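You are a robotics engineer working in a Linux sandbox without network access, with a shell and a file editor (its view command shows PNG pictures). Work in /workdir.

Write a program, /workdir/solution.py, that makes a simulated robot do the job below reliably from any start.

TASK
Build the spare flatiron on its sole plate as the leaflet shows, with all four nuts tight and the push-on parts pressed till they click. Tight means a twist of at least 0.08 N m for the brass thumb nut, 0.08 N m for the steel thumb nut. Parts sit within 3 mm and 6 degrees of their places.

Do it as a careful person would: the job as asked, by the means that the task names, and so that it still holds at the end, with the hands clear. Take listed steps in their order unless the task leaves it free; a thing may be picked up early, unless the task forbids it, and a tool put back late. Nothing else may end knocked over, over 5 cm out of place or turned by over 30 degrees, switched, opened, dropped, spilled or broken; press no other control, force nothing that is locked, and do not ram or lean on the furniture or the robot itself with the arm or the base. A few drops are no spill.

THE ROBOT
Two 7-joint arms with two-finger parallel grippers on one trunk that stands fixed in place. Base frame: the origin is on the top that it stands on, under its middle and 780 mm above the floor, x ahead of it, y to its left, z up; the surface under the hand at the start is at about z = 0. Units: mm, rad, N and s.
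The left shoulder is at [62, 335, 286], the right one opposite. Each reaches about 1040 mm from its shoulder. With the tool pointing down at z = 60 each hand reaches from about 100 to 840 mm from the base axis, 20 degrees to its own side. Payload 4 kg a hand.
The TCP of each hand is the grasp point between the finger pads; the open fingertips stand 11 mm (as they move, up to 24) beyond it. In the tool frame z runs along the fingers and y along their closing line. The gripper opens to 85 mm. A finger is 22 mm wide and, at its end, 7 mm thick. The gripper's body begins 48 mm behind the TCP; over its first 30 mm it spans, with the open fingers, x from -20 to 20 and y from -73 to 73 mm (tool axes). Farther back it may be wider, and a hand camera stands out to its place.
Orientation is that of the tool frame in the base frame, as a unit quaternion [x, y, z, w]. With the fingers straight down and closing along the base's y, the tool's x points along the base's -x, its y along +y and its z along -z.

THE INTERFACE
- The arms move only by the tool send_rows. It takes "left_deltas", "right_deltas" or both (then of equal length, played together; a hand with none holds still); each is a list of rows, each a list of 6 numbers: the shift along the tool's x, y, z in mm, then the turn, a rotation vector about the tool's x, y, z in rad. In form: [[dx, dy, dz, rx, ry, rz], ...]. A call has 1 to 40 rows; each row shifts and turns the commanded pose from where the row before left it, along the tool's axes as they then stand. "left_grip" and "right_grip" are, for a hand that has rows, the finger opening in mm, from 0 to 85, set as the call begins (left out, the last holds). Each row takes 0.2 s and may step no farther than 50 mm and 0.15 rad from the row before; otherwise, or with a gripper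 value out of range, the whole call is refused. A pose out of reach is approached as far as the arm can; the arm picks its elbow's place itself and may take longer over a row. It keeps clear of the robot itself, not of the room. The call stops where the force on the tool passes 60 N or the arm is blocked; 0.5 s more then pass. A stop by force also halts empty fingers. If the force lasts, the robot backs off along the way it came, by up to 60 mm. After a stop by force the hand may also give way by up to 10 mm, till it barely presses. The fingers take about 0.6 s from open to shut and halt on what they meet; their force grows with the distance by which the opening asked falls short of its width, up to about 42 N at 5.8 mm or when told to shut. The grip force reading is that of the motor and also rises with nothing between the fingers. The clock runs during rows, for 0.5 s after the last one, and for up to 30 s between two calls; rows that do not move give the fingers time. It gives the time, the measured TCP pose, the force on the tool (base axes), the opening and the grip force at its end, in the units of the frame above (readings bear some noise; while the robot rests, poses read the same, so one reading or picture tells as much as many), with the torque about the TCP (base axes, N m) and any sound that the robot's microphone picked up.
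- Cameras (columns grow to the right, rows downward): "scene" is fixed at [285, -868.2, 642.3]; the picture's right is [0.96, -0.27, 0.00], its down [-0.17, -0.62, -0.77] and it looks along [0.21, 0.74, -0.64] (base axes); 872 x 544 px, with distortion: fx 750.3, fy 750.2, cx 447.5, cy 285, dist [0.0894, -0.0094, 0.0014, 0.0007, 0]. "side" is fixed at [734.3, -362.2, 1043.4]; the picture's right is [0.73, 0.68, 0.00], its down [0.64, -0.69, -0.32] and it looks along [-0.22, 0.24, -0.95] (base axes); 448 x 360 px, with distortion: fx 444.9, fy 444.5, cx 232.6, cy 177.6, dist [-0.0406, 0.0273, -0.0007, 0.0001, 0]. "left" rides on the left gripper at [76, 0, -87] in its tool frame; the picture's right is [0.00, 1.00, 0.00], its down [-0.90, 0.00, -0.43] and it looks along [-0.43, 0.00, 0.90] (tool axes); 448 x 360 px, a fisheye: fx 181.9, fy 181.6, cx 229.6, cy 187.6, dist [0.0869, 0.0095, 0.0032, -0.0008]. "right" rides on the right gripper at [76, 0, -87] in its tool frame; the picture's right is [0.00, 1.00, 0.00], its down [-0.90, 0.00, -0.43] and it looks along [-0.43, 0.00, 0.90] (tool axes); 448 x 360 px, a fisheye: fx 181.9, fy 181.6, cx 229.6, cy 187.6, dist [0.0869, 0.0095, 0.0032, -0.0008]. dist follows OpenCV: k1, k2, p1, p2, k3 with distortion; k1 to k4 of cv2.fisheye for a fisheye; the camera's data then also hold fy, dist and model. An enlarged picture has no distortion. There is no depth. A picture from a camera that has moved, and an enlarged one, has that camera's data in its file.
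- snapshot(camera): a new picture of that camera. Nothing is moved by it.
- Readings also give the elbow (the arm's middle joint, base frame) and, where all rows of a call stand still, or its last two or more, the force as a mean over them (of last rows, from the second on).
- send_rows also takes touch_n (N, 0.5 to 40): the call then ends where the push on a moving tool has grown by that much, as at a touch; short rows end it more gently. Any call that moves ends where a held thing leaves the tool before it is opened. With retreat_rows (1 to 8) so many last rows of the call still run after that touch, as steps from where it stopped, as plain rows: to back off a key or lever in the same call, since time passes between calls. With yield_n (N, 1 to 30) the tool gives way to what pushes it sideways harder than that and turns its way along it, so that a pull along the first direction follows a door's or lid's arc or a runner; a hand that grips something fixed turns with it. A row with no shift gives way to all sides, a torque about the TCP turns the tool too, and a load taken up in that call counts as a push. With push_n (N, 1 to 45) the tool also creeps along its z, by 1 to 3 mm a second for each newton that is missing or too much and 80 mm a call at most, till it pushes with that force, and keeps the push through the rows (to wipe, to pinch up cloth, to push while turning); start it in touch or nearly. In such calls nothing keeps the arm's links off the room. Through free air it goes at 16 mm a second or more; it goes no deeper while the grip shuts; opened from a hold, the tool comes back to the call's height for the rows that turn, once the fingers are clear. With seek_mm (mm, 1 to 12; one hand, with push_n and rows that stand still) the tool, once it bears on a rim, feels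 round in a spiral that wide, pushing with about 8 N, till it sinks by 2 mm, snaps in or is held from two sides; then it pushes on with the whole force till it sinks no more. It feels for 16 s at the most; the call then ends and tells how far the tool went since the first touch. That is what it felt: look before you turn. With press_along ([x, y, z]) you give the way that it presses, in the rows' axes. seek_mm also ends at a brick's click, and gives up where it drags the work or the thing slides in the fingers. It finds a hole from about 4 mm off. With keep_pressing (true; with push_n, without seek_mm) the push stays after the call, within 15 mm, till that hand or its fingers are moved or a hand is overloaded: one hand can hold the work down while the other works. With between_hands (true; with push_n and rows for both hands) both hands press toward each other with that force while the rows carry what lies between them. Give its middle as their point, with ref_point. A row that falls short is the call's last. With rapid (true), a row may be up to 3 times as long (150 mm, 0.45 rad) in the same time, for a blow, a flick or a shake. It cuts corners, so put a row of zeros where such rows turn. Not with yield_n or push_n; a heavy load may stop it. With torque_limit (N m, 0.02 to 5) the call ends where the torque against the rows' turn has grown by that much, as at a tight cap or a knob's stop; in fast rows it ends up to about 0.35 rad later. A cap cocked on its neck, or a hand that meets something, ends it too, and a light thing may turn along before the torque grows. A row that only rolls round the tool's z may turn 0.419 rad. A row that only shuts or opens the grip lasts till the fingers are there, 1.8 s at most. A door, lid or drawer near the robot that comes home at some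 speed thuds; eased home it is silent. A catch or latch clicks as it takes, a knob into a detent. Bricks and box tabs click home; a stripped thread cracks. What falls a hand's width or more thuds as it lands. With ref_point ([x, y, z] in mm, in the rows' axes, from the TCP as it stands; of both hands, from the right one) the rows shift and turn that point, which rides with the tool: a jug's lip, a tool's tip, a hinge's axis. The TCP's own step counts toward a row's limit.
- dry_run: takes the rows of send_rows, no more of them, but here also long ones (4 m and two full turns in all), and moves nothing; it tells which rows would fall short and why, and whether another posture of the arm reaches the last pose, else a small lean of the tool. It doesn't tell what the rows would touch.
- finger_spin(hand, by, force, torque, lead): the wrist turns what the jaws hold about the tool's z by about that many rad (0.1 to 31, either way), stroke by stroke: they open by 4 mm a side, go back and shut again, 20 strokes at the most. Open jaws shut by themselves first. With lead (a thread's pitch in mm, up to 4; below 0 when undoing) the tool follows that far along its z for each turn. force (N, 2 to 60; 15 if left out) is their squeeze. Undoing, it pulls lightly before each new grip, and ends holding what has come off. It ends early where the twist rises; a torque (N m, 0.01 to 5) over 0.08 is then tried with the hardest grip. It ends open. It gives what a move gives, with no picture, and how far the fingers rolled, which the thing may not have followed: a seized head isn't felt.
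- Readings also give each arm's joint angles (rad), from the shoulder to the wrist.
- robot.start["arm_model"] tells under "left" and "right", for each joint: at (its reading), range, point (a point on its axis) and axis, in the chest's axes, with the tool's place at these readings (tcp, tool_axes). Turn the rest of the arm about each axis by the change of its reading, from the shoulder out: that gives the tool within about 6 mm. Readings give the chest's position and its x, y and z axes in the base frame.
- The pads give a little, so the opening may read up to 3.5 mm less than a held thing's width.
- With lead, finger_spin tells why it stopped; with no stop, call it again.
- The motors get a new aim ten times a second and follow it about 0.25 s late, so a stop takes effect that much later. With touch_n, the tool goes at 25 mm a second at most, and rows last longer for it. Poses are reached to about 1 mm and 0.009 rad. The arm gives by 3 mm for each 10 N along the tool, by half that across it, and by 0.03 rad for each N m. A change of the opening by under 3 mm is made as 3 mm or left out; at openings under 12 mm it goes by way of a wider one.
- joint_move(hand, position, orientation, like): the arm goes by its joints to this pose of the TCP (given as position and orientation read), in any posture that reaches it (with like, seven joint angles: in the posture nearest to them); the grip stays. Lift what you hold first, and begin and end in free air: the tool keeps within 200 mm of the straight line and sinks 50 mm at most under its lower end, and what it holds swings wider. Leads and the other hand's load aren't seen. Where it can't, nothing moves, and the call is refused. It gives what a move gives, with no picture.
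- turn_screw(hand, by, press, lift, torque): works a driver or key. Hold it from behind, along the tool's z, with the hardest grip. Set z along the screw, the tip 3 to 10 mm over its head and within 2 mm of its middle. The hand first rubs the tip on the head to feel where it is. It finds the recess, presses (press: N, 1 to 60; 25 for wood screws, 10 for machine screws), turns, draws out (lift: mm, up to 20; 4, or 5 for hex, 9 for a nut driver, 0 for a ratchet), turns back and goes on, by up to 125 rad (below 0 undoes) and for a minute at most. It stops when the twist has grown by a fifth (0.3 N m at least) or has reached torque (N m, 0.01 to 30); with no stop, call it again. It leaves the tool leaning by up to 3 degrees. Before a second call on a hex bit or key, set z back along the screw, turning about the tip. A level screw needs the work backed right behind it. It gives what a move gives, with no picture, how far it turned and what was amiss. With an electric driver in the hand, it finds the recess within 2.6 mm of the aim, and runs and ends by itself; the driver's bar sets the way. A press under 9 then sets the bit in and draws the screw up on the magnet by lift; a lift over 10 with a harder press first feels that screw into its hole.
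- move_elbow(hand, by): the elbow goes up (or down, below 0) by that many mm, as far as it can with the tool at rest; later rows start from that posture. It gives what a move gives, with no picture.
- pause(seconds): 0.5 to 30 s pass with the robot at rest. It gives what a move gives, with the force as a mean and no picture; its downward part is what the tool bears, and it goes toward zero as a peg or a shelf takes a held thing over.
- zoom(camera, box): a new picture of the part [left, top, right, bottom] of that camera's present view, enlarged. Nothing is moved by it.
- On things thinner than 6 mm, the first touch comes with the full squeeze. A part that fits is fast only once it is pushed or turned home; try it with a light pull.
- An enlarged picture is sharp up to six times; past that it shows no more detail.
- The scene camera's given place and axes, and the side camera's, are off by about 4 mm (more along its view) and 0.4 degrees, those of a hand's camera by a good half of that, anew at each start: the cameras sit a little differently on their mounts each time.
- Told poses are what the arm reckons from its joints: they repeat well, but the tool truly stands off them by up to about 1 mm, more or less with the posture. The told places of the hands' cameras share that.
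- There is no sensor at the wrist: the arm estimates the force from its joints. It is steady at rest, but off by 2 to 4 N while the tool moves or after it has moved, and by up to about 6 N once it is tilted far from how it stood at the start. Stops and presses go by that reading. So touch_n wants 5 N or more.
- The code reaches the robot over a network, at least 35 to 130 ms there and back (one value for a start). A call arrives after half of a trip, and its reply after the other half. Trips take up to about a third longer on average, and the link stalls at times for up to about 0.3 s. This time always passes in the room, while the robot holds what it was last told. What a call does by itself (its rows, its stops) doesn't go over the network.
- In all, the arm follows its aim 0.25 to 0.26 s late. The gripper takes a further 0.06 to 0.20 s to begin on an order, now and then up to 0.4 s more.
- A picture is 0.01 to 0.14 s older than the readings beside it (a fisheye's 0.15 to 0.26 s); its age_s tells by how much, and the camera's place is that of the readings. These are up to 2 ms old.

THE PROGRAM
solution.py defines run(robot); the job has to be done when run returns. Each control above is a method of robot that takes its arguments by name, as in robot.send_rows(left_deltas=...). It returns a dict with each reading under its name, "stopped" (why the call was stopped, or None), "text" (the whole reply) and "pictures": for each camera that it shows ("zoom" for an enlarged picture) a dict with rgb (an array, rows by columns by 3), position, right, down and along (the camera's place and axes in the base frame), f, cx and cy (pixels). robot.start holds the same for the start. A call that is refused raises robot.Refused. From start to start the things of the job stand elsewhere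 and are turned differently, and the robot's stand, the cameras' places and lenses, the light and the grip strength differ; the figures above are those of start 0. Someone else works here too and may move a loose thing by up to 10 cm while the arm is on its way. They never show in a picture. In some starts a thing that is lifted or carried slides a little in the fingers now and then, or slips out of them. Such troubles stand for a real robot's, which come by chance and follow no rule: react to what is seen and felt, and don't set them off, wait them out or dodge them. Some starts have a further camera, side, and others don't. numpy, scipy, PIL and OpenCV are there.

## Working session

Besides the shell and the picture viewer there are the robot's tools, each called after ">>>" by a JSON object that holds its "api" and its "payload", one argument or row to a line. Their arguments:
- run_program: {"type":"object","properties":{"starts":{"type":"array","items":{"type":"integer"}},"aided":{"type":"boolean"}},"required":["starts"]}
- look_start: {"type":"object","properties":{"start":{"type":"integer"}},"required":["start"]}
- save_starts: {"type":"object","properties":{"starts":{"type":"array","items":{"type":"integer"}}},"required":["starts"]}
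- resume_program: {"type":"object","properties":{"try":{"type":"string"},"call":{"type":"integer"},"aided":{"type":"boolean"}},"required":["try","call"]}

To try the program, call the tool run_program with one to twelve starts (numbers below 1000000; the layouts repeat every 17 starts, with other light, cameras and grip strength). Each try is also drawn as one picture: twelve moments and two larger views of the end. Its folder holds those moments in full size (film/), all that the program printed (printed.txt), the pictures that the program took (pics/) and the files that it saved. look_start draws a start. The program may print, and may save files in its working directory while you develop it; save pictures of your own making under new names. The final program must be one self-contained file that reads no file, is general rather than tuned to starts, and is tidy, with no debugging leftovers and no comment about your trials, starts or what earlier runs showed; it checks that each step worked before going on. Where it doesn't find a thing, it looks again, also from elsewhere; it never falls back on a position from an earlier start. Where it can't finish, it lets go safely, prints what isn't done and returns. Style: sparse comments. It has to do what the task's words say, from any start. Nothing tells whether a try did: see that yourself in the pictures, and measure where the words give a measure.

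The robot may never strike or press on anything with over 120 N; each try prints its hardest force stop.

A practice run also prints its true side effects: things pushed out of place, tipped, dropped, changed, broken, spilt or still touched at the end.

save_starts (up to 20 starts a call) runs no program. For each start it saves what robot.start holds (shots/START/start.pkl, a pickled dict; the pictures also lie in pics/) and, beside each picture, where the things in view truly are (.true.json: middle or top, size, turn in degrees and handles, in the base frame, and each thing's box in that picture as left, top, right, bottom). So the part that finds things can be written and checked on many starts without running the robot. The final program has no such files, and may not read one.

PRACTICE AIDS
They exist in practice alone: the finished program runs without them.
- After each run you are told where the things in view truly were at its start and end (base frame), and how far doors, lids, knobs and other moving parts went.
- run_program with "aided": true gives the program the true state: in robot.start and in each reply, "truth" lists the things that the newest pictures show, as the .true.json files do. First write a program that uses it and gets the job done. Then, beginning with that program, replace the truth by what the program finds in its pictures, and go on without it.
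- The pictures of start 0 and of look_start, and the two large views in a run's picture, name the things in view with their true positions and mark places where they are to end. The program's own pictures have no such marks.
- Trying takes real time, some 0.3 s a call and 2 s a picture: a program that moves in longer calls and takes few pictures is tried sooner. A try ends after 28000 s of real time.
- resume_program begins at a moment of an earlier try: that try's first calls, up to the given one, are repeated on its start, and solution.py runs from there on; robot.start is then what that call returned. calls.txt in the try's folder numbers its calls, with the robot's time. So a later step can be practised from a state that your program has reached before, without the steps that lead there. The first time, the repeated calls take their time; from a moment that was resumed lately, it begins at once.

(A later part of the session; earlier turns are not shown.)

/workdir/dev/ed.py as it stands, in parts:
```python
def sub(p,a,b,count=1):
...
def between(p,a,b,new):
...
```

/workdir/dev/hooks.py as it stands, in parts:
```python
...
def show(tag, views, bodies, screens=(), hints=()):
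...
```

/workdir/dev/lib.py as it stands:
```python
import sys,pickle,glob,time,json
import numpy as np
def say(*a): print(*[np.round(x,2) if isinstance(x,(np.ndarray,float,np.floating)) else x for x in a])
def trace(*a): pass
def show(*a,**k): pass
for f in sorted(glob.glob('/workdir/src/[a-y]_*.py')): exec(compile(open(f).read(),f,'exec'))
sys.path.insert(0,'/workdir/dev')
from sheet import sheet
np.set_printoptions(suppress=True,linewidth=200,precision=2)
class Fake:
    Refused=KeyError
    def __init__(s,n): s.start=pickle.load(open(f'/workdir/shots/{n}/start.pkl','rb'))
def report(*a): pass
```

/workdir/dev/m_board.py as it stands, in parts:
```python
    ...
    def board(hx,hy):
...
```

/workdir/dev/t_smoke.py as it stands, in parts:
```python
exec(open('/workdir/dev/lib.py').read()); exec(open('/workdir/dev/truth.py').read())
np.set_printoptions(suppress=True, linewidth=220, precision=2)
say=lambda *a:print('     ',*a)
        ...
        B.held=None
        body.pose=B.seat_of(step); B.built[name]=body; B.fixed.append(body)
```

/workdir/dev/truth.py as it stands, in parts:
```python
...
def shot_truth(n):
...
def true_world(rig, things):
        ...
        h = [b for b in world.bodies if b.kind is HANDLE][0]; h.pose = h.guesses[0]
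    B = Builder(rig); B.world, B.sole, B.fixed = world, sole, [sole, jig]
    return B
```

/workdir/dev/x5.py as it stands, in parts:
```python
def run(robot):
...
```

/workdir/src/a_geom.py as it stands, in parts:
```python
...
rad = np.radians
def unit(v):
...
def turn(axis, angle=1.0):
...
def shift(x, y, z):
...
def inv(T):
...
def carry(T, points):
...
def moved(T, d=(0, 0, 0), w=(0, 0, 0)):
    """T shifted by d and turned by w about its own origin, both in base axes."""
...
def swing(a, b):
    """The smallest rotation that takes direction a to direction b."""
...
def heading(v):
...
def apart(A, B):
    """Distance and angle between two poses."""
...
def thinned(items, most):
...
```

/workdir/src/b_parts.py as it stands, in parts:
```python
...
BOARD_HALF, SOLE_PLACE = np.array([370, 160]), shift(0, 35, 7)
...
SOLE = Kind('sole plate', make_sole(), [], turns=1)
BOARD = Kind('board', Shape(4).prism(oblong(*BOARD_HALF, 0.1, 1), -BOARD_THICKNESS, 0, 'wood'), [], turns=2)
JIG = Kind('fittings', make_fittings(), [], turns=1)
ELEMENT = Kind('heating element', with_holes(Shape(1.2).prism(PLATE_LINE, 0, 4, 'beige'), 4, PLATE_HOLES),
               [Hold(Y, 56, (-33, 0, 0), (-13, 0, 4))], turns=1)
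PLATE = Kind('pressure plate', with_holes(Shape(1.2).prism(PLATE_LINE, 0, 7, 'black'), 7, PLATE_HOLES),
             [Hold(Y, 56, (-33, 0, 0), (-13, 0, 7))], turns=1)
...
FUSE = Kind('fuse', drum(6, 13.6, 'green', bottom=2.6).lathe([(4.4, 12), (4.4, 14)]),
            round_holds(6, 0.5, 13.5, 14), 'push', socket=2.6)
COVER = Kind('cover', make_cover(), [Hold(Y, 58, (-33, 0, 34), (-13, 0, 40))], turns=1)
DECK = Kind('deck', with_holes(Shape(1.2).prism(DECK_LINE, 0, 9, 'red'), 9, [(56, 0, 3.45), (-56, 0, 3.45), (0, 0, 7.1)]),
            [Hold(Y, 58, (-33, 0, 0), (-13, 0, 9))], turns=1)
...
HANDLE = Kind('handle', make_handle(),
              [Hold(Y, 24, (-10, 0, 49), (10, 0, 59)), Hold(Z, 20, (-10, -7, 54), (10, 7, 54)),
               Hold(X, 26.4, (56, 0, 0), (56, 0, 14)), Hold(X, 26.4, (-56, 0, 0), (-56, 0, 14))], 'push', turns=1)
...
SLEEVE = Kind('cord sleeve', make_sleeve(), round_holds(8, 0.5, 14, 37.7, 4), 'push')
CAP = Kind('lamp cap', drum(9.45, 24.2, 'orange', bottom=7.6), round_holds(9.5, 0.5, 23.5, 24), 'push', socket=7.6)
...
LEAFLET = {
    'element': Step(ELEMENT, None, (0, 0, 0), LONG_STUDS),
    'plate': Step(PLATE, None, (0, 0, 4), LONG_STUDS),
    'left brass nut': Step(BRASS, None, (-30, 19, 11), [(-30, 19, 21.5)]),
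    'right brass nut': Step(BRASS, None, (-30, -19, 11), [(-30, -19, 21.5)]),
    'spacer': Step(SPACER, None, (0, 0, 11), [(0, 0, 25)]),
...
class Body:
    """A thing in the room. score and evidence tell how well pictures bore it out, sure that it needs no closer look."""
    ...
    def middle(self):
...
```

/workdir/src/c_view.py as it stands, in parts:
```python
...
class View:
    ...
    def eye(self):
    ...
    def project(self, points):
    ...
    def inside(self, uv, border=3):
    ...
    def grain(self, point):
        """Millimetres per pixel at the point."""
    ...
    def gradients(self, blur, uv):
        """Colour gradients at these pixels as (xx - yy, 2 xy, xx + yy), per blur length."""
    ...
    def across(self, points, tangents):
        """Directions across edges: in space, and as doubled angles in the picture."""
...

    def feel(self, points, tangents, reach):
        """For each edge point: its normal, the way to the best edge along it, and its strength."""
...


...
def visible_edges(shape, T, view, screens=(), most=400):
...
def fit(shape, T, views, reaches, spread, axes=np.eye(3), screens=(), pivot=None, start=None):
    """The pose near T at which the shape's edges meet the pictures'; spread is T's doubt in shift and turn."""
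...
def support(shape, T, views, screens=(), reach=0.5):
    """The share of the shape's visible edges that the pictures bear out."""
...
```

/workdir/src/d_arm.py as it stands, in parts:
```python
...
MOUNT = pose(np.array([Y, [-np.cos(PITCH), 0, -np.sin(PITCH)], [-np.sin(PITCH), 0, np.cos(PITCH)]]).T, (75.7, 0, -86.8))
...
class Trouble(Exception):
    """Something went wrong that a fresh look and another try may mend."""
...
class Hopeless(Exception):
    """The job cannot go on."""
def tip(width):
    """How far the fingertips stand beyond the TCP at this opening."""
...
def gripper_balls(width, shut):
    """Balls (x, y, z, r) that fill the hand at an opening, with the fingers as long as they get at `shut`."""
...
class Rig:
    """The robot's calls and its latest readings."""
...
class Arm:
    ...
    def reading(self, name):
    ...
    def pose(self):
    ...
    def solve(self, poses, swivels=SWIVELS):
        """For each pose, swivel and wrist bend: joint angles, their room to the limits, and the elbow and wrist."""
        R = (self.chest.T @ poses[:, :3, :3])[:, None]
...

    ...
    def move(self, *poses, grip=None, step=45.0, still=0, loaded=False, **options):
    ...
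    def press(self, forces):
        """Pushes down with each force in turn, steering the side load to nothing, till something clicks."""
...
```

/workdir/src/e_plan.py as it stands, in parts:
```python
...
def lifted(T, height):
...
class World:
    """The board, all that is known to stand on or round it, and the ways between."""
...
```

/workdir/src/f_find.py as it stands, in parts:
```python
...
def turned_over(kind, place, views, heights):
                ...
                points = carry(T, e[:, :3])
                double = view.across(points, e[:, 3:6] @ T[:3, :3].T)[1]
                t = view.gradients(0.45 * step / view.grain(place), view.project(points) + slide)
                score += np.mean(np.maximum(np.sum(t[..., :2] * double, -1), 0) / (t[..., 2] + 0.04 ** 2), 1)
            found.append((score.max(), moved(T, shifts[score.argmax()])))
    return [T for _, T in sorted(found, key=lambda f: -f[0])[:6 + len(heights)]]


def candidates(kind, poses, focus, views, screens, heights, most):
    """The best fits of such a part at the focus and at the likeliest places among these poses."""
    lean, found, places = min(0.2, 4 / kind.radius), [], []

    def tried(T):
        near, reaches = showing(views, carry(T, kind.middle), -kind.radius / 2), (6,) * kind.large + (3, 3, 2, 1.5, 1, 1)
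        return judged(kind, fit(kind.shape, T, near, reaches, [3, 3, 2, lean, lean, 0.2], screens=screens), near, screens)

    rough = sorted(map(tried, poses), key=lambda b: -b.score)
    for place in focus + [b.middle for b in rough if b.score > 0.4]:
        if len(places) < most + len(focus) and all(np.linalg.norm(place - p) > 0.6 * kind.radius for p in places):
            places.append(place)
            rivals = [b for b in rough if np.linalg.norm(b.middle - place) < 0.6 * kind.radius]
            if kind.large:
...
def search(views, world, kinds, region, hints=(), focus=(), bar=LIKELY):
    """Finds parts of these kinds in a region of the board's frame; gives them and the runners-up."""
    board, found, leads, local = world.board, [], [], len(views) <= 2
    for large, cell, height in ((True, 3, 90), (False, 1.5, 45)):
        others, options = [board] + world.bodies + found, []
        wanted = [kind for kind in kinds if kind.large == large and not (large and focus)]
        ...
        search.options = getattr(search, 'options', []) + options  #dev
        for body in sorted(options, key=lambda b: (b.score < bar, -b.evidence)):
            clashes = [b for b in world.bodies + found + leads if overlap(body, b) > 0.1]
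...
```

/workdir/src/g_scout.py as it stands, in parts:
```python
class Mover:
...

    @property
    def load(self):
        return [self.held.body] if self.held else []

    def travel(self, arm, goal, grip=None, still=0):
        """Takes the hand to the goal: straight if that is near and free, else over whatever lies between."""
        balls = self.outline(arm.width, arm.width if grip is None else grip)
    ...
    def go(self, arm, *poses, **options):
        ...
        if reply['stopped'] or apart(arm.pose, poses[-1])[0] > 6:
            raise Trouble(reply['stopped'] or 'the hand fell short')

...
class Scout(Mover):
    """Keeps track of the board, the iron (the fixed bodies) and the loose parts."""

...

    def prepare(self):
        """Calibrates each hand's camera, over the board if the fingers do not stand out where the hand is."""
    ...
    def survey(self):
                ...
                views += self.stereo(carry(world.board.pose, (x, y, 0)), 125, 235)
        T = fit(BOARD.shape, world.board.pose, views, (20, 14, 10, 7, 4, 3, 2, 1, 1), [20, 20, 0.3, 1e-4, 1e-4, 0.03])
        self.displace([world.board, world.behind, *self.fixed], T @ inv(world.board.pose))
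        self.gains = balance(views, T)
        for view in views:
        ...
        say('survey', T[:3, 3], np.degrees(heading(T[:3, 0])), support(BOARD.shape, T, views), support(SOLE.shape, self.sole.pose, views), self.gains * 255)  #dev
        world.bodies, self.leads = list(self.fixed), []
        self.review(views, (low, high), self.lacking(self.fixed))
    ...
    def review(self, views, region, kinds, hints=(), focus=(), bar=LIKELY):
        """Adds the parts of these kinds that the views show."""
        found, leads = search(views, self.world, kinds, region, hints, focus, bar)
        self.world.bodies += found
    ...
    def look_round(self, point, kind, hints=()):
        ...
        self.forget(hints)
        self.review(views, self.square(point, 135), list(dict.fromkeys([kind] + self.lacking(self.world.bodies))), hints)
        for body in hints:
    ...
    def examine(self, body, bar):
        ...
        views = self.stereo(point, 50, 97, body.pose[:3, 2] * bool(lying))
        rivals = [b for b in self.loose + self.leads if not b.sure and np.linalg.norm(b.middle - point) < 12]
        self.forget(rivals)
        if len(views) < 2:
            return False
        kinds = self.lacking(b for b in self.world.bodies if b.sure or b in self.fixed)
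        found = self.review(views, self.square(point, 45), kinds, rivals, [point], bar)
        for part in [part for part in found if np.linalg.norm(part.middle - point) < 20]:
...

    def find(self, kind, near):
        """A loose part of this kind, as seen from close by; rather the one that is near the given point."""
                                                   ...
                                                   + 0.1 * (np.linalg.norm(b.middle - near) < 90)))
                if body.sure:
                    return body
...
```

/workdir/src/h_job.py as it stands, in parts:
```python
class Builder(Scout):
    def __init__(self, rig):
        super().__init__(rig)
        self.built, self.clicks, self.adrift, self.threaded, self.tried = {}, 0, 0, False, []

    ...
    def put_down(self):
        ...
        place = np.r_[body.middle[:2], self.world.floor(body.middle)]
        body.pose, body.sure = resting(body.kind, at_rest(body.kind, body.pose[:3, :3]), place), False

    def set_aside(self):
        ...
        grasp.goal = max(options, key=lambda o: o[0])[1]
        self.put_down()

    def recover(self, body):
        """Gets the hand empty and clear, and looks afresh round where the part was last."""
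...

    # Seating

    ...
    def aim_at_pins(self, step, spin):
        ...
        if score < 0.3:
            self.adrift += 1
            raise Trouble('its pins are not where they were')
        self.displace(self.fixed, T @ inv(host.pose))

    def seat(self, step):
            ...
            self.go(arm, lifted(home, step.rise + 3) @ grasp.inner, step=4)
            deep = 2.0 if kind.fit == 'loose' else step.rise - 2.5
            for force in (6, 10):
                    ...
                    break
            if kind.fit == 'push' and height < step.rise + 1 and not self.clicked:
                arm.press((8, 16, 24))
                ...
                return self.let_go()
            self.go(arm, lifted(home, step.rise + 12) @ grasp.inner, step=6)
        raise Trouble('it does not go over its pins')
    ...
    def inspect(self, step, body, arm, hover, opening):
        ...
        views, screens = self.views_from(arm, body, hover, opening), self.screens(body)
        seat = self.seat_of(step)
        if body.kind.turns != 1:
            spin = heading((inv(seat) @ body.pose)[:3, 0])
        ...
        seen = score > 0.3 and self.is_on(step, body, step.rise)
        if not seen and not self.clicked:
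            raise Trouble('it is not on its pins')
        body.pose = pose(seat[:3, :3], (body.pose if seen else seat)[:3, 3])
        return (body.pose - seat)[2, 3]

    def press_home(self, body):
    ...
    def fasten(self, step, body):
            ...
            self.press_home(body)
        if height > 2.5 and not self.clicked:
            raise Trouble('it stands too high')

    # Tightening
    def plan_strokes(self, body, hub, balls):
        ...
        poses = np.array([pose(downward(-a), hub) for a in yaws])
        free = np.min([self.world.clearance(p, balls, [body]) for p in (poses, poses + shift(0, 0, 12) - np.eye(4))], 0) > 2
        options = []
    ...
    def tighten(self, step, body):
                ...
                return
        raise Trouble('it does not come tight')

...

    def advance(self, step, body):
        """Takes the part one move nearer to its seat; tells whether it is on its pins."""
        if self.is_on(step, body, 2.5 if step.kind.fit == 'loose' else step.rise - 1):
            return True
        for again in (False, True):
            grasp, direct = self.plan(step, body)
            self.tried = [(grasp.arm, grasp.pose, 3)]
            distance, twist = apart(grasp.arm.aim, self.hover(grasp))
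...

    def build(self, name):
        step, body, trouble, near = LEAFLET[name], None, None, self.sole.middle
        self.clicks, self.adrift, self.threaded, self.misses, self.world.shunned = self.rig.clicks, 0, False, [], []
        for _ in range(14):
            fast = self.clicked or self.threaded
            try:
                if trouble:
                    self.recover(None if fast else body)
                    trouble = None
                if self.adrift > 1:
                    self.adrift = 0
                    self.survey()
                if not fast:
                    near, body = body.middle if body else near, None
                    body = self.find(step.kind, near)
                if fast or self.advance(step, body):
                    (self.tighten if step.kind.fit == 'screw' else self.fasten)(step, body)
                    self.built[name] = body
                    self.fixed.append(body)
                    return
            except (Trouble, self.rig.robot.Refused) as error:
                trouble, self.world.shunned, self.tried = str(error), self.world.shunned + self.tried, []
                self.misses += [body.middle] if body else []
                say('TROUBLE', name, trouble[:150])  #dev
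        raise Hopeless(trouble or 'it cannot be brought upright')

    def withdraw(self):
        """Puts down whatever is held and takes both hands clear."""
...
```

```bash
cd /workdir && export OMP_NUM_THREADS=1 OPENBLAS_NUM_THREADS=1 && cat > /tmp/e4.py <<'EOF'
exec(open('/workdir/dev/ed.py').read())
# ---- finder
sub('f_find.py','''            found.append((score.max(), moved(T, shifts[score.argmax()])))
    return [T for _, T in sorted(found, key=lambda f: -f[0])[:6 + len(heights)]]
''','''            found.append((score.max(), moved(T, shifts[score.argmax()])))
    return [T for _, T in sorted(found, key=lambda f: -f[0])[:6 + len(heights)]]


def slid(body, views):
    """Of the poses to which the body could have slid, the one whose edges best meet the pictures'."""
    shifts, found = np.mgrid[-99:100:3, -99:100:3, 0:1].reshape(3, -1).T, []
    for yaw in np.linspace(-0.5, 0.5, 31):
        T, score = moved(body.pose, w=yaw * Z), np.zeros(len(shifts))
        for view in views:
            points, tangents, _ = visible_edges(body.shape, T, view, most=70)
            if len(points):
                uv = view.project(points + shifts[:, None])
                score += np.mean(view.agreement(points, tangents, uv, 1.4) * view.inside(uv), 1)
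        found.append((score.max(), moved(T, shifts[score.argmax()])))
    return max(found, key=lambda f: f[0])[1]
''')
sub('f_find.py','''                double = view.across(points, e[:, 3:6] @ T[:3, :3].T)[1]
                t = view.gradients(0.45 * step / view.grain(place), view.project(points) + slide)
                score += np.mean(np.maximum(np.sum(t[..., :2] * double, -1), 0) / (t[..., 2] + 0.04 ** 2), 1)
''','''                score += view.agreement(points, e[:, 3:6] @ T[:3, :3].T, view.project(points) + slide, 0.45 * step).mean(1)
''')
sub('c_view.py','''    def feel(self''','''    def agreement(self, points, tangents, uv, blur):
        """How well the picture's edges at these pixels run like the given ones; blur is in mm."""
        t = self.gradients(blur / self.grain(points.mean(0)), uv)
        return np.maximum(np.sum(t[..., :2] * self.across(points, tangents)[1], -1), 0) / (t[..., 2] + 0.04 ** 2)

    def feel(self''')
sub('f_find.py','''    """Finds parts of these kinds in a region of the board's frame; gives them and the runners-up."""''',
'''    """Finds parts of these kinds in a region of the board's frame; gives them and the runners-up.

    With a focus, the first kind is the one expected there.
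    """''')
sub('f_find.py','key=lambda b: (b.score < bar, -b.evidence)):','key=lambda b: (b.score < bar, -b.evidence - 0.05 * len(focus) * (b.kind is kinds[0]))):')
# ---- scout
between('g_scout.py','''    """Keeps track of the board, the iron''','    def prepare(self)','''    """Keeps track of the board with its jig, the iron as far as it is built, and the loose parts."""

    def __init__(self, rig):
        super().__init__(rig, World(rig.arms, sight_board(rig)))
        self.sole, self.jig = Body(SOLE, self.world.board.pose @ SOLE_PLACE), Body(JIG, self.world.board.pose)
        self.iron, self.leads, self.gains, self.surveys, self.misses = [self.sole], [], np.ones(3), 0, []
        self.world.bodies = self.fixed

''')
sub('g_scout.py','''    @property
    def loose(self):''','''    @property
    def fixed(self):
        return [self.jig, *self.iron]

    @property
    def loose(self):''')
between('g_scout.py','        T = fit(BOARD.shape, world.board.pose, views','        self.gains = balance','''        fits = [fit(BOARD.shape, T, views, (20, 14, 10, 7, 4, 3, 2, 1, 1), [20, 20, 0.3, 1e-4, 1e-4, 0.03])
                for T in [world.board.pose, self.sole.pose @ inv(SOLE_PLACE)][:self.surveys]]
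        score, T = max(((support(BOARD.shape, T, views), T) for T in fits), key=lambda f: f[0])
        if score < 0.3:
            raise Trouble('the board is not where it was')
        self.displace([world.board, self.jig] + [world.behind, self.sole] * (self.surveys == 1), T @ inv(world.board.pose))
''')
sub('g_scout.py','world.bodies, self.leads = list(self.fixed), []','world.bodies, self.leads = self.fixed, []')
sub('g_scout.py','''        rivals = [b for b in self.loose + self.leads if not b.sure and np.linalg.norm(b.middle - point) < 12]
''','''        rivals = [b for b in self.loose + self.leads
                  if not b.sure and (np.linalg.norm(b.middle - point) < 12 or overlap(b, body) > 0.1)]
''')
sub('g_scout.py','''        kinds = self.lacking(b for b in self.world.bodies if b.sure or b in self.fixed)
        found = self.review(views, self.square(point, 45), kinds, rivals, [point], bar)''','''        others = [] if body.handled else self.lacking(b for b in self.world.bodies if b.sure or b in self.fixed)
        found = self.review(views, self.square(point, 45), [body.kind, *others], rivals, [point], bar)''')
sub('g_scout.py','list(dict.fromkeys([kind] + self.lacking(self.world.bodies)))','[kind, *self.lacking(self.world.bodies)]')
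sub('g_scout.py','search(views, self.world, kinds, region,','search(views, self.world, list(dict.fromkeys(kinds)), region,')
between('g_scout.py','    def find(self, kind, near):','                if body.sure:','''    def find(self, kind, seat, near):
        """A loose part of this kind, as seen from close by: one at the seat, or else rather one near the given point."""
        def at_seat(b):
            return b in self.loose and np.linalg.norm((b.middle - seat)[:2]) < 6

        for k, renew in enumerate([None, self.survey, partial(self.look_round, self.sole.middle, kind), self.survey, self.survey]):
            if renew:
                renew()
            for _ in range(8):
                options = [b for b in self.loose + self.leads if b.kind is kind and (b.sure or at_seat(b) or self.missed(b) < k + 2)]
                if not options:
                    break
                body = max(options, key=lambda b: (at_seat(b), b.sure, b in self.loose, b.score - 0.1 * self.missed(b)
                                                   + 0.1 * (np.linalg.norm(b.middle - near) < 90)))
''')
# ---- job
sub('h_job.py','self.built, self.clicks, self.adrift, self.threaded, self.tried = {}, 0, 0, False, []','self.built, self.clicks, self.threaded, self.tried = {}, 0, False, []')
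sub('h_job.py','''        body.pose, body.sure = resting(body.kind, at_rest(body.kind, body.pose[:3, :3]), place), False
''','''        body.pose = resting(body.kind, at_rest(body.kind, body.pose[:3, :3]), place)
        body.sure, body.handled = False, True
''')
between('h_job.py','    def recover(self, body):','    # Seating','''    def realign(self):
        """Looks whether the iron still stands where it did; if not, all is looked over anew."""
        top = [self.sole, *(b for b in self.built.values() if b.kind in (ELEMENT, PLATE, COVER, DECK))][-1]
        views, fits = self.stereo(top.middle, 140, 230), []
        for k, T in enumerate((top.pose, slid(top, views))):
            screens = [(b.shape, T @ inv(top.pose) @ b.pose, 0.3) for b in self.iron if b is not top]
            T = fit(top.shape, T, views, (4, 3, 2, 1.5, 1, 1), [3, 3, 0.3, 1e-4, 1e-4, 0.03], screens=screens)
            fits.append((support(top.shape, T, views, screens) - 0.1 * k, T))
        score, T = max(fits, key=lambda f: f[0])
        distance, twist = apart(T, top.pose)
        say('realign', top.kind.name, [round(f[0], 2) for f in fits], distance, twist)  #dev
        show('realign', views, [(top, T)])  #dev
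        if score > 0.3 and distance + 100 * twist > 3:
            self.displace(self.iron, T @ inv(top.pose))
        if score < 0.3 or distance + 100 * twist > 6:
            self.survey()

    def recover(self, body):
        """Gets the hand empty and clear, and looks afresh at the iron and round where the part was last."""
        arm = self.active or self.rig.arms[0]
        arm.move(grip=None if self.held else arm.width + 8, still=5)
        if self.held and not self.holding():
            body.pose, self.held = arm.pose @ inv(self.held.inner), None
            body.pose[2, 3] -= body.middle[2] - self.world.floors[1] - 15
        arm.move(lifted(arm.aim, np.clip(260 - arm.aim[2, 3], 0, 60)), step=10, touch_n=20)
        if self.held:
            self.set_aside()
        self.realign()
        if body and body not in self.iron:
            self.forget([body])
            self.look_round(body.middle, body.kind, [body])

''')
sub('h_job.py','''            self.adrift += 1
''','')
sub('h_job.py','self.displace(self.fixed, T @ inv(host.pose))','self.displace(self.iron, T @ inv(host.pose))')
sub('h_job.py',"deep = 2.0 if kind.fit == 'loose' else step.rise - 2.5","deep = 2.0 if kind.fit == 'loose' else step.rise + (1 if kind is FUSE else -2.5)")
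between('h_job.py',"            if kind.fit == 'push' and height < step.rise + 1 and not self.clicked:","            self.go(arm, lifted(home, step.rise + 12)",'''            if not self.clicked and not self.holding():
                raise Trouble('the part left the fingers')
            if kind.fit == 'push' and height < deep and not self.clicked:
                arm.press((8, 16, 24))
            if self.clicked or height < deep or last and height < step.rise - (0.5 if kind.fit == 'push' else 3):
                self.iron.append(grasp.body)
                return self.let_go()
''')
sub('h_job.py','''        if not seen and not self.clicked:
            raise''','''        if not seen and not self.clicked:
            body.pose = was
            if not self.threaded:
                self.iron.remove(body)
            raise''')
sub('h_job.py','''        seat = self.seat_of(step)
        if body.kind.turns != 1:''','''        seat, was = self.seat_of(step), body.pose
        if body.kind.turns != 1:''')
sub('h_job.py','''        if height > 2.5 and not self.clicked:
''','''        if height > 2.5 and not self.clicked:
            self.iron.remove(body)
''')
sub('h_job.py','for p in (poses, poses + shift(0, 0, 12) - np.eye(4))], 0) > 2','for p in (shift(0, 0, h) @ poses for h in (1, 12))], 0) > 2')
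sub('h_job.py',"raise Trouble('it does not come tight')","raise Hopeless('a nut does not come tight')")
between('h_job.py','    def advance(self, step, body):','        for again in','''    def advance(self, step, body):
        """Takes the part one move nearer to its seat."""
        self.forget([b for b in self.loose if b is not body and self.sole.shape.distance(
            carry(inv(self.sole.pose), [b.middle]) * [1, 1, 0])[0] < 1])
        if self.is_on(step, body, 2.5 if step.kind.fit == 'loose' else step.rise - 1):
            return self.iron.append(body)
''')
sub('h_job.py','''            self.put_down()
        return direct
''','''            self.put_down()
''')
between('h_job.py','    def build(self, name):','    def withdraw(self):','''    def build(self, name):
        step, body, trouble, near = LEAFLET[name], None, None, self.sole.middle
        self.clicks, self.threaded, self.misses, self.world.shunned = self.rig.clicks, False, [], []
        for _ in range(14):
            try:
                if trouble:
                    self.recover(body)
                    trouble = None
                if body not in self.iron:
                    near, body = body.middle if body else near, None
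                    body = self.find(step.kind, self.seat_of(step)[:3, 3], near)
                    self.advance(step, body)
                if body in self.iron:
                    (self.tighten if step.kind.fit == 'screw' else self.fasten)(step, body)
                    body.pose[2, 3] = self.seat_of(step)[2, 3]
                    self.built[name] = body
                    return
            except (Trouble, self.rig.robot.Refused) as error:
                trouble, self.world.shunned, self.tried = str(error), self.world.shunned + self.tried, []
                self.misses += [body.middle] if body else []
                say('TROUBLE', name, trouble[:150])  #dev
        raise Hopeless(trouble or 'it cannot be brought upright')

''')
EOF
python3 /tmp/e4.py; python3 - <<'EOF'
s=open('/workdir/dev/truth.py').read()
s=s.replace("B.world, B.sole, B.fixed = world, sole, [sole, jig]","B.world, B.sole, B.jig, B.iron = world, sole, jig, [sole]")
open('/workdir/dev/truth.py','w').write(s)
s=open('/workdir/dev/t_smoke.py').read().replace('B.fixed.append','B.iron.append'); open('/workdir/dev/t_smoke.py','w').write(s)
EOF
cat /tmp/base_survey.txt | cut -c1-30; sed -n 1,12p runs/022_start7/trace.txt | cut -c1-330; grep -h -o "\-> [A-Za-z][^[]*" runs/02*/trace.txt | sed -E 's/[0-9.]+/N/g' | sort | uniq -c | sort -rn | head -20
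```

```text
022:1 92s  leads 26 elem 83(0)
022:5 79s  leads 26 elem 85(0)
022:6 69s  leads 15 elem 84(0)
022:7 76s  leads 20 elem 84(0)
022:9 70s  leads 23 elem 80(0)
1 1.9 real 2 cpu 1 send_rows {'right_deltas': '5 rows', 'right_grip': 85.0} -> None [405.1, -609.1, 346.4] [-0.3, -0.1, -0.2] 85.1 [-0.407, 0.323, 0.403, 1.361, -0.126, 1.484, -2.342] [181.9, -389.0, 683.9] {}
2 1.9 real 4 cpu 1 zoom {'camera': 'right', 'box': [265, 201, 336, 272]} -> None None None None None None {}
3 1.9 real 4 cpu 1 zoom {'camera': 'right', 'box': [123, 201, 194, 272]} -> None None None None None None {}
4 4.0 real 6 cpu 1 send_rows {'right_deltas': '5 rows', 'right_grip': 55.0} -> None [405.1, -609.1, 346.4] [-0.3, 0.2, 0.0] 55.1 [-0.407, 0.323, 0.403, 1.361, -0.126, 1.484, -2.342] [181.9, -389.0, 683.9] {}
5 4.0 real 7 cpu 1 zoom {'camera': 'right', 'box': [240, 194, 310, 264]} -> None None None None None None {}
6 4.0 real 7 cpu 1 zoom {'camera': 'right', 'box': [149, 194, 219, 264]} -> None None None None None None {}
7 6.1 real 9 cpu 1 send_rows {'right_deltas': '5 rows', 'right_grip': 25.0} -> None [405.1, -609.1, 346.4] [-0.1, 0.0, 0.0] 25.2 [-0.407, 0.323, 0.403, 1.361, -0.126, 1.484, -2.342] [181.9, -389.0, 683.9] {}
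8 6.1 real 10 cpu 1 zoom {'camera': 'right', 'box': [218, 191, 287, 260]} -> None None None None None None {}
9 6.1 real 11 cpu 1 zoom {'camera': 'right', 'box': [172, 191, 242, 260]} -> None None None None None None {}
10 7.9 real 13 cpu 2 send_rows {'left_deltas': '5 rows', 'left_grip': 85.0} -> None [375.8, -19.1, 335.0] [0.0, 0.0, 0.0] 85.1 [0.773, 0.386, -0.091, 1.286, 0.033, 1.468, 2.278] [177.0, 223.2, 675.9] {}
11 7.9 real 13 cpu 2 zoom {'camera': 'left', 'box': [265, 201, 336, 272]} -> None None None None None None {}
12 7.9 real 14 cpu 2 zoom {'camera': 'left', 'box': [123, 201, 194, 272]} -> None None None None None None {}
  16405 -> None 
   7050 -> None None None None None None {}
   6753 -> None None None None None None {'every row is in reach': ''}
    345 -> stopped in row N (right hand): the force on the tool changed by as much as was asked; the commanded pose now lies on the row's line, as far along as the tool got 
     54 -> stopped in row N (left hand): the force on the tool changed by as much as was asked; the commanded pose now lies on the row's line, as far along as the tool got 
      8 -> None None None None None None {'right hand would fall short': "row N (row N: the arm would meet the robot's body; short by N mm and N rad; no clear posture reaches the last pose from here; it does with the tool turned by 
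      3 -> stopped in row N (right hand): the force on the tool passed its limit at N N (the readings are from after the stop); the commanded pose is now the measured one 
      3 -> None None None None None None {'right hand would fall short': 'row N, N, N, N, N, N (row N: joint N, N at its end (N is at the shoulder); short by N mm and N rad; another posture of the arm reaches the last pose)'}
      2 -> stopped in row N (right hand): the held thing left the tool; the commanded pose is now the measured one 
      2 -> stopped in row N (left hand): the held thing left the tool; the commanded pose is now the measured one 
      2 -> None None None None None None {'right hand would fall short': "row N, N, N, N, N, N, N, N, N (row N: the arm would meet the robot's body; short by N mm and N rad; no clear posture reaches the last pose from here; it does with the tool turned by 
      2 -> None None None None None None {'left hand would fall short': 'row N, N, N, N, N, N, N (row N: joint N at its end (N is at the shoulder); short by N mm and N rad; another posture of the arm reaches the last pose)'}
      1 -> None None None None None None {'right hand would fall short': 'row N, N, N, N, N, N, N, N, N, N, N, N (row N: joint N at its end (N is at the shoulder); short by N mm and N rad; another posture of the arm reaches the last pose)'}
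      1 -> None None None None None None {'right hand would fall short': 'row N, N, N, N, N, N, N, N, N (row N: joint N, N at its end (N is at the shoulder); short by N mm and N rad; another posture of the arm reaches the last pose)'}
      1 -> None None None None None None {'right hand would fall short': 'row N, N, N, N, N, N, N, N (row N: joint N, N at its end (N is at the shoulder); short by N mm and N rad; no clear posture reaches the last pose from here; it does with the tool turned by 
      1 -> None None None None None None {'right hand would fall short': 'row N, N, N, N, N, N, N (row N: joint N at its end (N is at the shoulder); short by N mm and N rad; another posture of the arm reaches the last pose)'}
      1 -> None None None None None None {'right hand would fall short': 'row N, N, N, N, N, N (row N: joint N at its end (N is at the shoulder); short by N mm and N rad; another posture of the arm reaches the last pose)'}
      1 -> None None None None None None {'right hand would fall short': 'row N (row N: joint N, N at its end (N is at the shoulder); short by N mm and N rad; another posture of the arm reaches the last pose)'}
      1 -> None None None None None None {'right hand would fall short': 'row N (row N: joint N at its end (N is at the shoulder); short by N mm and N rad; another posture of the arm reaches the last pose)'}
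      1 -> None None None None None None {'right hand would fall short': "row N, N, N, N, N, N, N, N, N, N (row N: the arm would meet the robot's body; short by N mm and N rad; no clear posture reaches the last pose from here; it does with the tool turned by 
```

```bash
cd /workdir && cat > dev/sim.py <<'EOF'
"""sim.py LAYOUT[:seed[:faults]] ...: whole job on a kinematic robot with truth-based perception and a swept collision check"""
exec(open('/workdir/dev/lib.py').read()); exec(open('/workdir/dev/truth.py').read())
import traceback, os, resource
VERBOSE=os.environ.get('V'); S=None; BLANK=np.zeros((448,448,3),np.uint8)
_say=say
def say(*a):
    if VERBOSE or a[0] in('TROUBLE','REFUSED','HIT','FAULT') or 'Traceback' in str(a[0]): _say(f'  [{S.n} {S.step} {S.t:.0f}s]',*a)
def nut_truth(*a): pass
def checkpoint(name,B): S.step=name; S.B=B; S.marks.append((name,S.t))
class Refused(Exception): pass
class Sim:
    Refused=Refused
    def __init__(s,n,seed,faults):
        global S; S=s
        s.n,s.rng,s.faults,s.t,s.step,s.marks,s.hits,s.calls,s.picks=n,np.random.default_rng(seed),faults,0,'',[],[],Counter(),Counter()
        s.start=Fake(n).start; s.now={k:v for k,v in s.start.items() if k!='pictures'}
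        rig=Rig(s); s.arms={a.side:a for a in rig.arms}
        global sight_board; sight_board=lambda rig:np.eye(4)
        s.W=W=true_world(rig,shot_truth(n)).world
        s.sole=W.bodies[0]
        for k in (CAP,SLEEVE):
            if not any(b.kind is k for b in W.bodies):
                b=Body(k,np.eye(4)); W.bodies.append(b); s.scatter(b,carry(W.board.pose,(0,-60,0)),330,min(rests(k),key=lambda R:abs(R[2,2])))
        for b in W.bodies[2:]:
            if b.kind is HANDLE and b.tilt>.5: s.settle(b)
        sight_board=lambda rig:moved(W.board.pose,[*s.rng.normal(0,3,2),0],[0,0,s.rng.normal(0,.01)])
        s.T={k:a.pose for k,a in s.arms.items()}; s.q={k:a.reading('joint angles') for k,a in s.arms.items()}
        s.w={k:85. for k in s.arms}; s.held={k:None for k in s.arms}; s.on={}; s.elbow={k:a.reading('elbow') for k,a in s.arms.items()}
    def settle(s,b): b.pose=resting(b.kind,at_rest(b.kind,b.pose[:3,:3]),np.r_[b.middle[:2],s.W.floor(b.middle)])
    def scatter(s,b,p,span,R):
        for _ in range(500):
            b.pose=pose(turn(Z,s.rng.uniform(0,7))@R,p+[*s.rng.uniform(-span,span,2),0]); s.settle(b)
            loc=carry(inv(s.W.board.pose),b.middle)
            if abs(loc[0])<360 and -150<loc[1]<100 and s.W.clearance(b.pose[None],b.kind.balls,bodies=[o for o in s.W.bodies if o is not b],cap=30)[0]>12: return
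        raise RuntimeError('no place')
    def ik(s,side,T,q):
        Q,room,el,_=(v[0] for v in s.arms[side].solve(T[None],rad(np.arange(-80,81,4))))
        cost=np.abs(Q-q); 
        if abs(q[1])<.35: cost[:,:3]*=.2
        if abs(q[5])<.3: cost[:,[4,6]]*=.2
        c=np.where(room>0,np.square(cost).sum(1)+.02*np.tile(rad(np.arange(-80,81,4)),2)**2,99); k=c.argmin()
        return (Q[k],el[k]) if room[k]>0 and cost[k].max()<1 else None
    def reply(s,stopped=None,**k):
        for side in s.arms:
            s.now.update({f'{side}_position':s.T[side][:3,3].tolist(),f'{side}_orientation':Rotation.from_matrix(s.T[side][:3,:3]).as_quat().tolist(),
              f'{side}_width':s.w[side],f'{side}_joint angles':s.q[side].tolist(),f'{side}_elbow':list(s.elbow[side])})
        return {**s.now,'stopped':stopped,'text':'',**k}
    def dry_run(s,**a):
        s.calls['dry']+=1; s.t+=.15; (key,rows),=a.items(); side=key[:-7]; T,q=s.T[side],s.q[side]
        assert len(rows)<=40
        for r in rows:
            n=int(max(np.linalg.norm(r[:3])/40,np.linalg.norm(r[3:])/.14))+1
            for i in range(1,n+1):
                o=s.ik(side,T@pose(turn(np.array(r[3:])*i/n),np.array(r[:3])*i/n),q)
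                if o is None: return {'text':'short'}
                q=o[0]
            T=T@pose(turn(r[3:]),r[:3])
        return {'text':'ok'}
    def seat(s,b):
        """the leaflet step and true seat that the body is over"""
        for name,st in LEAFLET.items():
            if st.kind is b.kind and (not st.host or st.host in s.on) and s.on.get(name,b) is b:
                F=(s.on[st.host] if st.host else s.sole).pose@st.seat
                if np.linalg.norm((F-b.pose)[:2,3])<2.5 and b.tilt<.06: return name,st,F
    def check(s,side,poses,widths,what):
        h=s.held[side]; poses=np.array(poses); widths=np.round(np.array(widths)/2)*2; others=[b for b in s.W.bodies if not h or b is not h[0]]
        for w in set(widths):
            P=poses[widths==w]; B=gripper_balls(w,w)
            for b in [s.W.board,s.W.behind]+others:
                if b is not s.W.board and b is not s.W.behind and np.linalg.norm(P[:,:3,3]-b.middle,axis=1).min()>b.kind.radius+330: continue
                c=s.W.clearance(P,B,bodies=[b],cap=1); own=np.linalg.norm(P[c.argmin(),:3,3]-b.middle)<b.kind.radius+22 and b.kind is getattr(LEAFLET.get(s.step),'kind',0)
                if c.min()<(-2.5 if own else -.6): s.hit(f'{side} hand w{w:.0f} vs {b.kind.name} {c.min():.1f} {what}')
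        if h:
            b=h[0]; P=poses@inv(h[1]); keep=b.pose; pts=thinned(b.shape.skin[:,:3],400); pts=np.c_[pts,0*pts[:,0]]
            free=[]
            for T in P: b.pose=T; free.append(not s.seat(b))
            b.pose=keep; P=P[free]
            for o in [s.W.board,s.W.behind]+others if len(P) else []:
                c=s.W.clearance(P,pts,bodies=[o],cap=1)
                if c.min()<-1.5 and np.linalg.norm((P[c.argmin()]-h[2])[:2,3])>2: s.hit(f'{b.kind.name} vs {o.kind.name} {c.min():.1f} {what}')
    def hit(s,m):
        if not s.hits or s.hits[-1].split()[:5]!=m.split()[:5]: say('HIT',m,[f.name for f in traceback.extract_stack() if '/src/' in f.filename][-5:-2])
        s.hits.append(m)
    def shut(s,side,goal):
        T=s.T[side]
        if s.held[side]:
            if goal>s.w[side]:
                b=s.held[side][0]; s.held[side]=None; s.release(b); s.w[side]=goal
            return
        s.w[side],old=goal,s.w[side]
        if goal>=old: return
        for b in s.W.bodies[2:]:
            p=carry(inv(T)@b.pose,np.vstack([b.shape.skin[:,:3],b.shape.corners])); p=p[(np.abs(p[:,0])<11)&(p[:,2]<tip(min(85,max(goal,12))))&(p[:,2]>-15)&(np.abs(p[:,1])<old/2+1)]
            if len(p) and np.ptp(p[:,1])>goal:
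                w=np.ptp(p[:,1]); p=p[p[:,2]<tip(w)]
                if not len(p): continue
                s.w[side]=w=np.ptp(p[:,1])
                if b.kind.fit=='screw' and b in s.on.values(): s.nut=b; return
                b.pose=moved(b.pose,-T[:3,1]*(p[:,1].max()+p[:,1].min())/2)
                s.held[side]=(b,inv(b.pose)@T,b.pose); s.on={k:v for k,v in s.on.items() if v is not b}; s.picks[s.step]+=1; return
    def release(s,b):
        o=s.seat(b)
        if o and (b.pose-o[2])[2,3]<o[1].rise+1:
            s.on[o[0]]=b; yaw=heading(b.pose[:3,0]); b.pose=pose(turn(Z,yaw),o[2][:3,3]+[0,0,5.3*(b.kind.fit=='screw')])
        else:
            gap=carry(b.pose,b.shape.corners)[:,2].min()-9
            if gap>6: say('HIT',f'{b.kind.name} let go {gap:.0f} over the board'); s.hits.append('drop')
            s.settle(b)
    def send_rows(s,touch_n=None,**a):
        s.calls['rows']+=1
        side='left' if 'left_deltas' in a else 'right'; rows=a[f'{side}_deltas']; T=s.T[side]; stopped=None
        if not 0<len(rows)<=40: raise Refused('rows')
        for r in rows:
            if np.linalg.norm(r[:3])>50 or np.linalg.norm(r[3:])>(.419 if not any(r[:5]) else .15): raise Refused(f'step {r}')
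        w0=s.w[side]; s.nut=None if a.get(f'{side}_grip',0)>w0 else getattr(s,'nut',None)
        if f'{side}_grip' in a: s.shut(side,a[f'{side}_grip'])
        poses,widths,k=[T],[w0],0; s.t+=.65
        for r in rows:
            r=np.array(r); n=int(max(np.linalg.norm(r[:3])/(.5 if touch_n else 4),np.linalg.norm(r[3:])/.05))+1; A=T; s.t+=max(.2,np.linalg.norm(r[:3])/25*bool(touch_n))
            if r.any():
                o=s.ik(side,A@pose(turn(r[3:]),r[:3]),s.q[side])
                if o is None: say('HIT','fell short',[f.name for f in traceback.extract_stack() if '/src/' in f.filename][-5:-2]); s.hits.append('short'); break
                s.q[side],s.elbow[side]=o
            h=s.held[side]
            for i in range(1,n+1):
                T=A@pose(turn(r[3:]*i/n),r[:3]*i/n); poses.append(T); widths.append(w0+(s.w[side]-w0)*np.clip((k+i/n-1)/3,0,1))
                if h: h[0].pose=T@inv(h[1])
                if touch_n and T[2,3]<poses[-2][2,3]:
                    if h:
                        o=s.seat(h[0]); c=carry(h[0].pose,h[0].shape.corners)
                        if o and (h[0].pose-o[2])[2,3]<{'screw':5.3,'push':1,'loose':0}[h[0].kind.fit] or (c[:,2]-s.W.floor(c,0)).min()<0: stopped='touch'
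                    elif s.w[side]<3 and s.W.clearance(T[None],gripper_balls(0,0),bodies=s.W.bodies)[0]<0: stopped='touch'
                if stopped: break
            if s.nut is not None and r[5]>0:
                F=s.seat(s.nut)[2]; s.nut.pose[2,3]=max(F[2,3],s.nut.pose[2,3]-r[5]/2/np.pi*.8); s.nut.turns=getattr(s.nut,'turns',0)+r[5]/2/np.pi
            k+=1
            if h and not stopped and np.linalg.norm(r[:3])>10 and s.rng.random()<.006*s.faults:
                say('FAULT','drop',h[0].kind.name); s.check(side,poses,widths,''); poses,widths=[T],widths[-1:]; s.held[side]=None; s.w[side]=0; stopped='the held thing left the tool'
                R=rests(h[0].kind); s.scatter(h[0],h[0].middle,60+h[0].kind.radius,R[s.rng.integers(len(R))])
            if stopped: break
        s.T[side]=T; s.check(side,poses,[s.w[side]]*len(poses) if s.held[side] else widths,'')
        if not s.held[side] and len(rows)>6 and s.rng.random()<.02*s.faults and T[2,3]>60:
            bs=[b for b in s.W.bodies[2:] if b.kind is getattr(LEAFLET.get(s.step),'kind',0) and b not in s.on.values()]
            if bs:
                b=min(bs,key=lambda b:np.linalg.norm(b.middle-T[:3,3])); say('FAULT','moved',b.kind.name); s.scatter(b,b.middle,70,at_rest(b.kind,b.pose[:3,:3]))
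        return s.reply(stopped)
    def joint_move(s,hand,position,orientation,like=None):
        s.calls['joint']+=1; T=pose(Rotation.from_quat(orientation).as_matrix(),position); s.t+=4
        Q,room,el,_=(v[0] for v in s.arms[hand].solve(T[None]))
        if room.max()<=0: raise Refused('reach')
        k=np.where(room>0,np.abs(Q-(s.q[hand] if like is None else like)).sum(1),99).argmin()
        s.T[hand],s.q[hand],s.elbow[hand]=T,Q[k],el[k]
        if s.held[hand]: s.held[hand][0].pose=T@inv(s.held[hand][1])
        return s.reply()
    def move_elbow(s,hand,by):
        s.t+=2; Q,room,el,_=(v[0] for v in s.arms[hand].solve(s.T[hand][None]))
        k=np.where((room>0)&(Q[:,5]*s.q[hand][5]>0)&(np.abs(Q-s.q[hand])[:,4:].max(1)<2.5),el[:,2],0).argmax()
        if room[k]>0: s.q[hand],s.elbow[hand]=Q[k],el[k]
        return s.reply()
    def zoom(s,camera,box):
        s.calls['zoom']+=1; s.t+=.15; L=s.start['pictures'][camera]; C=s.T[camera]@MOUNT
        assert box[2]>box[0] and box[3]>box[1]
        u=(np.array([(box[0],box[1]),(box[2],box[1]),(box[0],box[3]),(box[2],box[3]),((box[0]+box[2])/2,(box[1]+box[3])/2)],float)-[L['cx'],L['cy']])/L['f']
        r=np.linalg.norm(u,axis=1,keepdims=True)+1e-9; a=r/(1+.087*r*r); p=u/r*np.tan(np.minimum(a,1.3))
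        f=448/np.ptp(p[:4],axis=0).max(); m=(p[:4].min(0)+p[:4].max(0))/2
        return {'pictures':{'zoom':dict(rgb=BLANK,f=f,cx=224-f*m[0],cy=224-f*m[1],position=C[:3,3],right=C[:3,0],down=C[:3,1],along=C[:3,2])},'text':'','stopped':None}
def truth_near(shape,T,views,reach):
    F=np.eye(4)
    if views and views[0].camera is views[0].__dict__.get('mount_of',MOUNT): F=inv(S.T[views[0].side])
    mid=np.mean(shape.bounds,0); out=[]
    for b in [S.W.board]+S.W.bodies:
        if b.shape is shape:
            P=F@b.pose
            if b.kind.turns==0: R=swing(T[:3,2],P[:3,2])@T[:3,:3]; P=pose(R,P[:3,3])
            if b.kind.turns==2 and P[:3,0]@T[:3,0]<0: P=P@pose(turn(Z,np.pi))
            d=np.linalg.norm(carry(P,thinned(shape.corners,20))-carry(T,thinned(shape.corners,20)),axis=1).mean()
            scr=[(o.shape,F@o.pose,0) for o in S.W.bodies if o is not b] if b is not S.W.board else []
            if d<reach and sum(len(visible_edges(shape,P,v,scr)[0]) for v in views)>10: out.append((d,P))
    return min(out,key=lambda o:o[0])[1] if out else None
def noisy(T,k=1): return moved(T,S.rng.normal(0,.2*k,3))
def fit(shape,T,views,reaches,spread,axes=None,screens=(),pivot=None,start=None):
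    P=truth_near(shape,T,views,1.5*reaches[0]); return T if P is None else noisy(P)
def support(shape,T,views,screens=(),reach=.5): return .8 if truth_near(shape,T,views,1.5) is not None else .1
def refined(body,views,screens,floors,reach): return fit(body.shape,body.pose,views,(reach,),0)
def judged(kind,T,views,screens):
    b=Body(kind,T); b.score=b.evidence=.75 if truth_near(kind.shape,T,views,1.5) is not None else .2; return b
def balance(*a): return np.ones(3)
def slid(body,views): return body.pose
def upside_down(body,views): return False if any(abs(unit(v.eye-body.middle)@body.pose[:3,2])>.45 for v in views) else None
def search(views,world,kinds,region,hints=(),focus=(),bar=LIKELY):
    found=[]
    for b in S.W.bodies[2:]:
        p=carry(inv(world.board.pose),b.middle)[:2]
        if b.kind in kinds and not(focus and b.kind.large) and (p>region[0]).all() and (p<region[1]).all() and len(showing(views,b.middle,0))>1 and not any(h and h[0] is b for h in S.held.values()):
            n=Body(b.kind,noisy(b.pose,1 if focus else 3)); n.score=n.evidence=.75
            if all(overlap(n,o)<=.1 for o in world.bodies): found.append(n)
    return found,[]
Arm.calibrate=lambda s:True
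def _press(arm,forces):
    S.t+=1.3*len(forces)
    if S.rng.random()<(.5 if len(forces)<4 else .9): arm.rig.clicks+=1
Arm.press=_press
for a in sys.argv[1:]:
    n,seed,faults=(list(map(int,a.split(':')))+[0,0])[:3]; t0=time.process_time()
    robot=Sim(n,seed,faults); run(robot)
    print(a,f'on {len(S.on)} sim {S.t:.0f}s cpu {time.process_time()-t0:.0f}s mem {resource.getrusage(0).ru_maxrss//1024}',dict(S.calls),'hits',len(S.hits),'picks',{k:v for k,v in S.picks.items() if v>1},'turns',[round(getattr(b,'turns',0),1) for b in S.on.values() if b.kind.fit=='screw'],flush=True)
EOF
sed -i 's#\[a-y\]_\*.py#[a-z]_*.py#' dev/lib.py; export OMP_NUM_THREADS=1 OPENBLAS_NUM_THREADS=1; timeout 550 python3 dev/sim.py 0 2>&1 | tail -40
```

```text
  [0 left brass nut 169s] HIT left hand w50 vs surroundings -9.1  ['leap', 'glide', 'go']
  [0 left brass nut 206s] HIT right hand w16 vs board -1.4  ['build', 'advance', 'put_down']
  [0 left brass nut 207s] HIT right hand w20 vs board -1.3  ['advance', 'put_down', 'let_go']
  [0 left brass nut 208s] HIT right hand w26 vs board -1.1  ['put_down', 'let_go', 'go']
  [0 block 843s] HIT left hand w50 vs surroundings -9.1  ['leap', 'glide', 'go']
  [0 block 843s] HIT left hand w52 vs surroundings -8.7  ['leap', 'glide', 'go']
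The iron is built.
0 on 18 sim 1808s cpu 45s mem 164 {'dry': 310, 'rows': 710, 'joint': 60, 'zoom': 253} hits 7 picks {'left brass nut': 2, 'spindle': 2, 'handle': 2, 'sleeve': 2, 'cap': 2} turns [np.float64(8.8), np.float64(10.0), np.float64(8.6), np.float64(8.7)]
```

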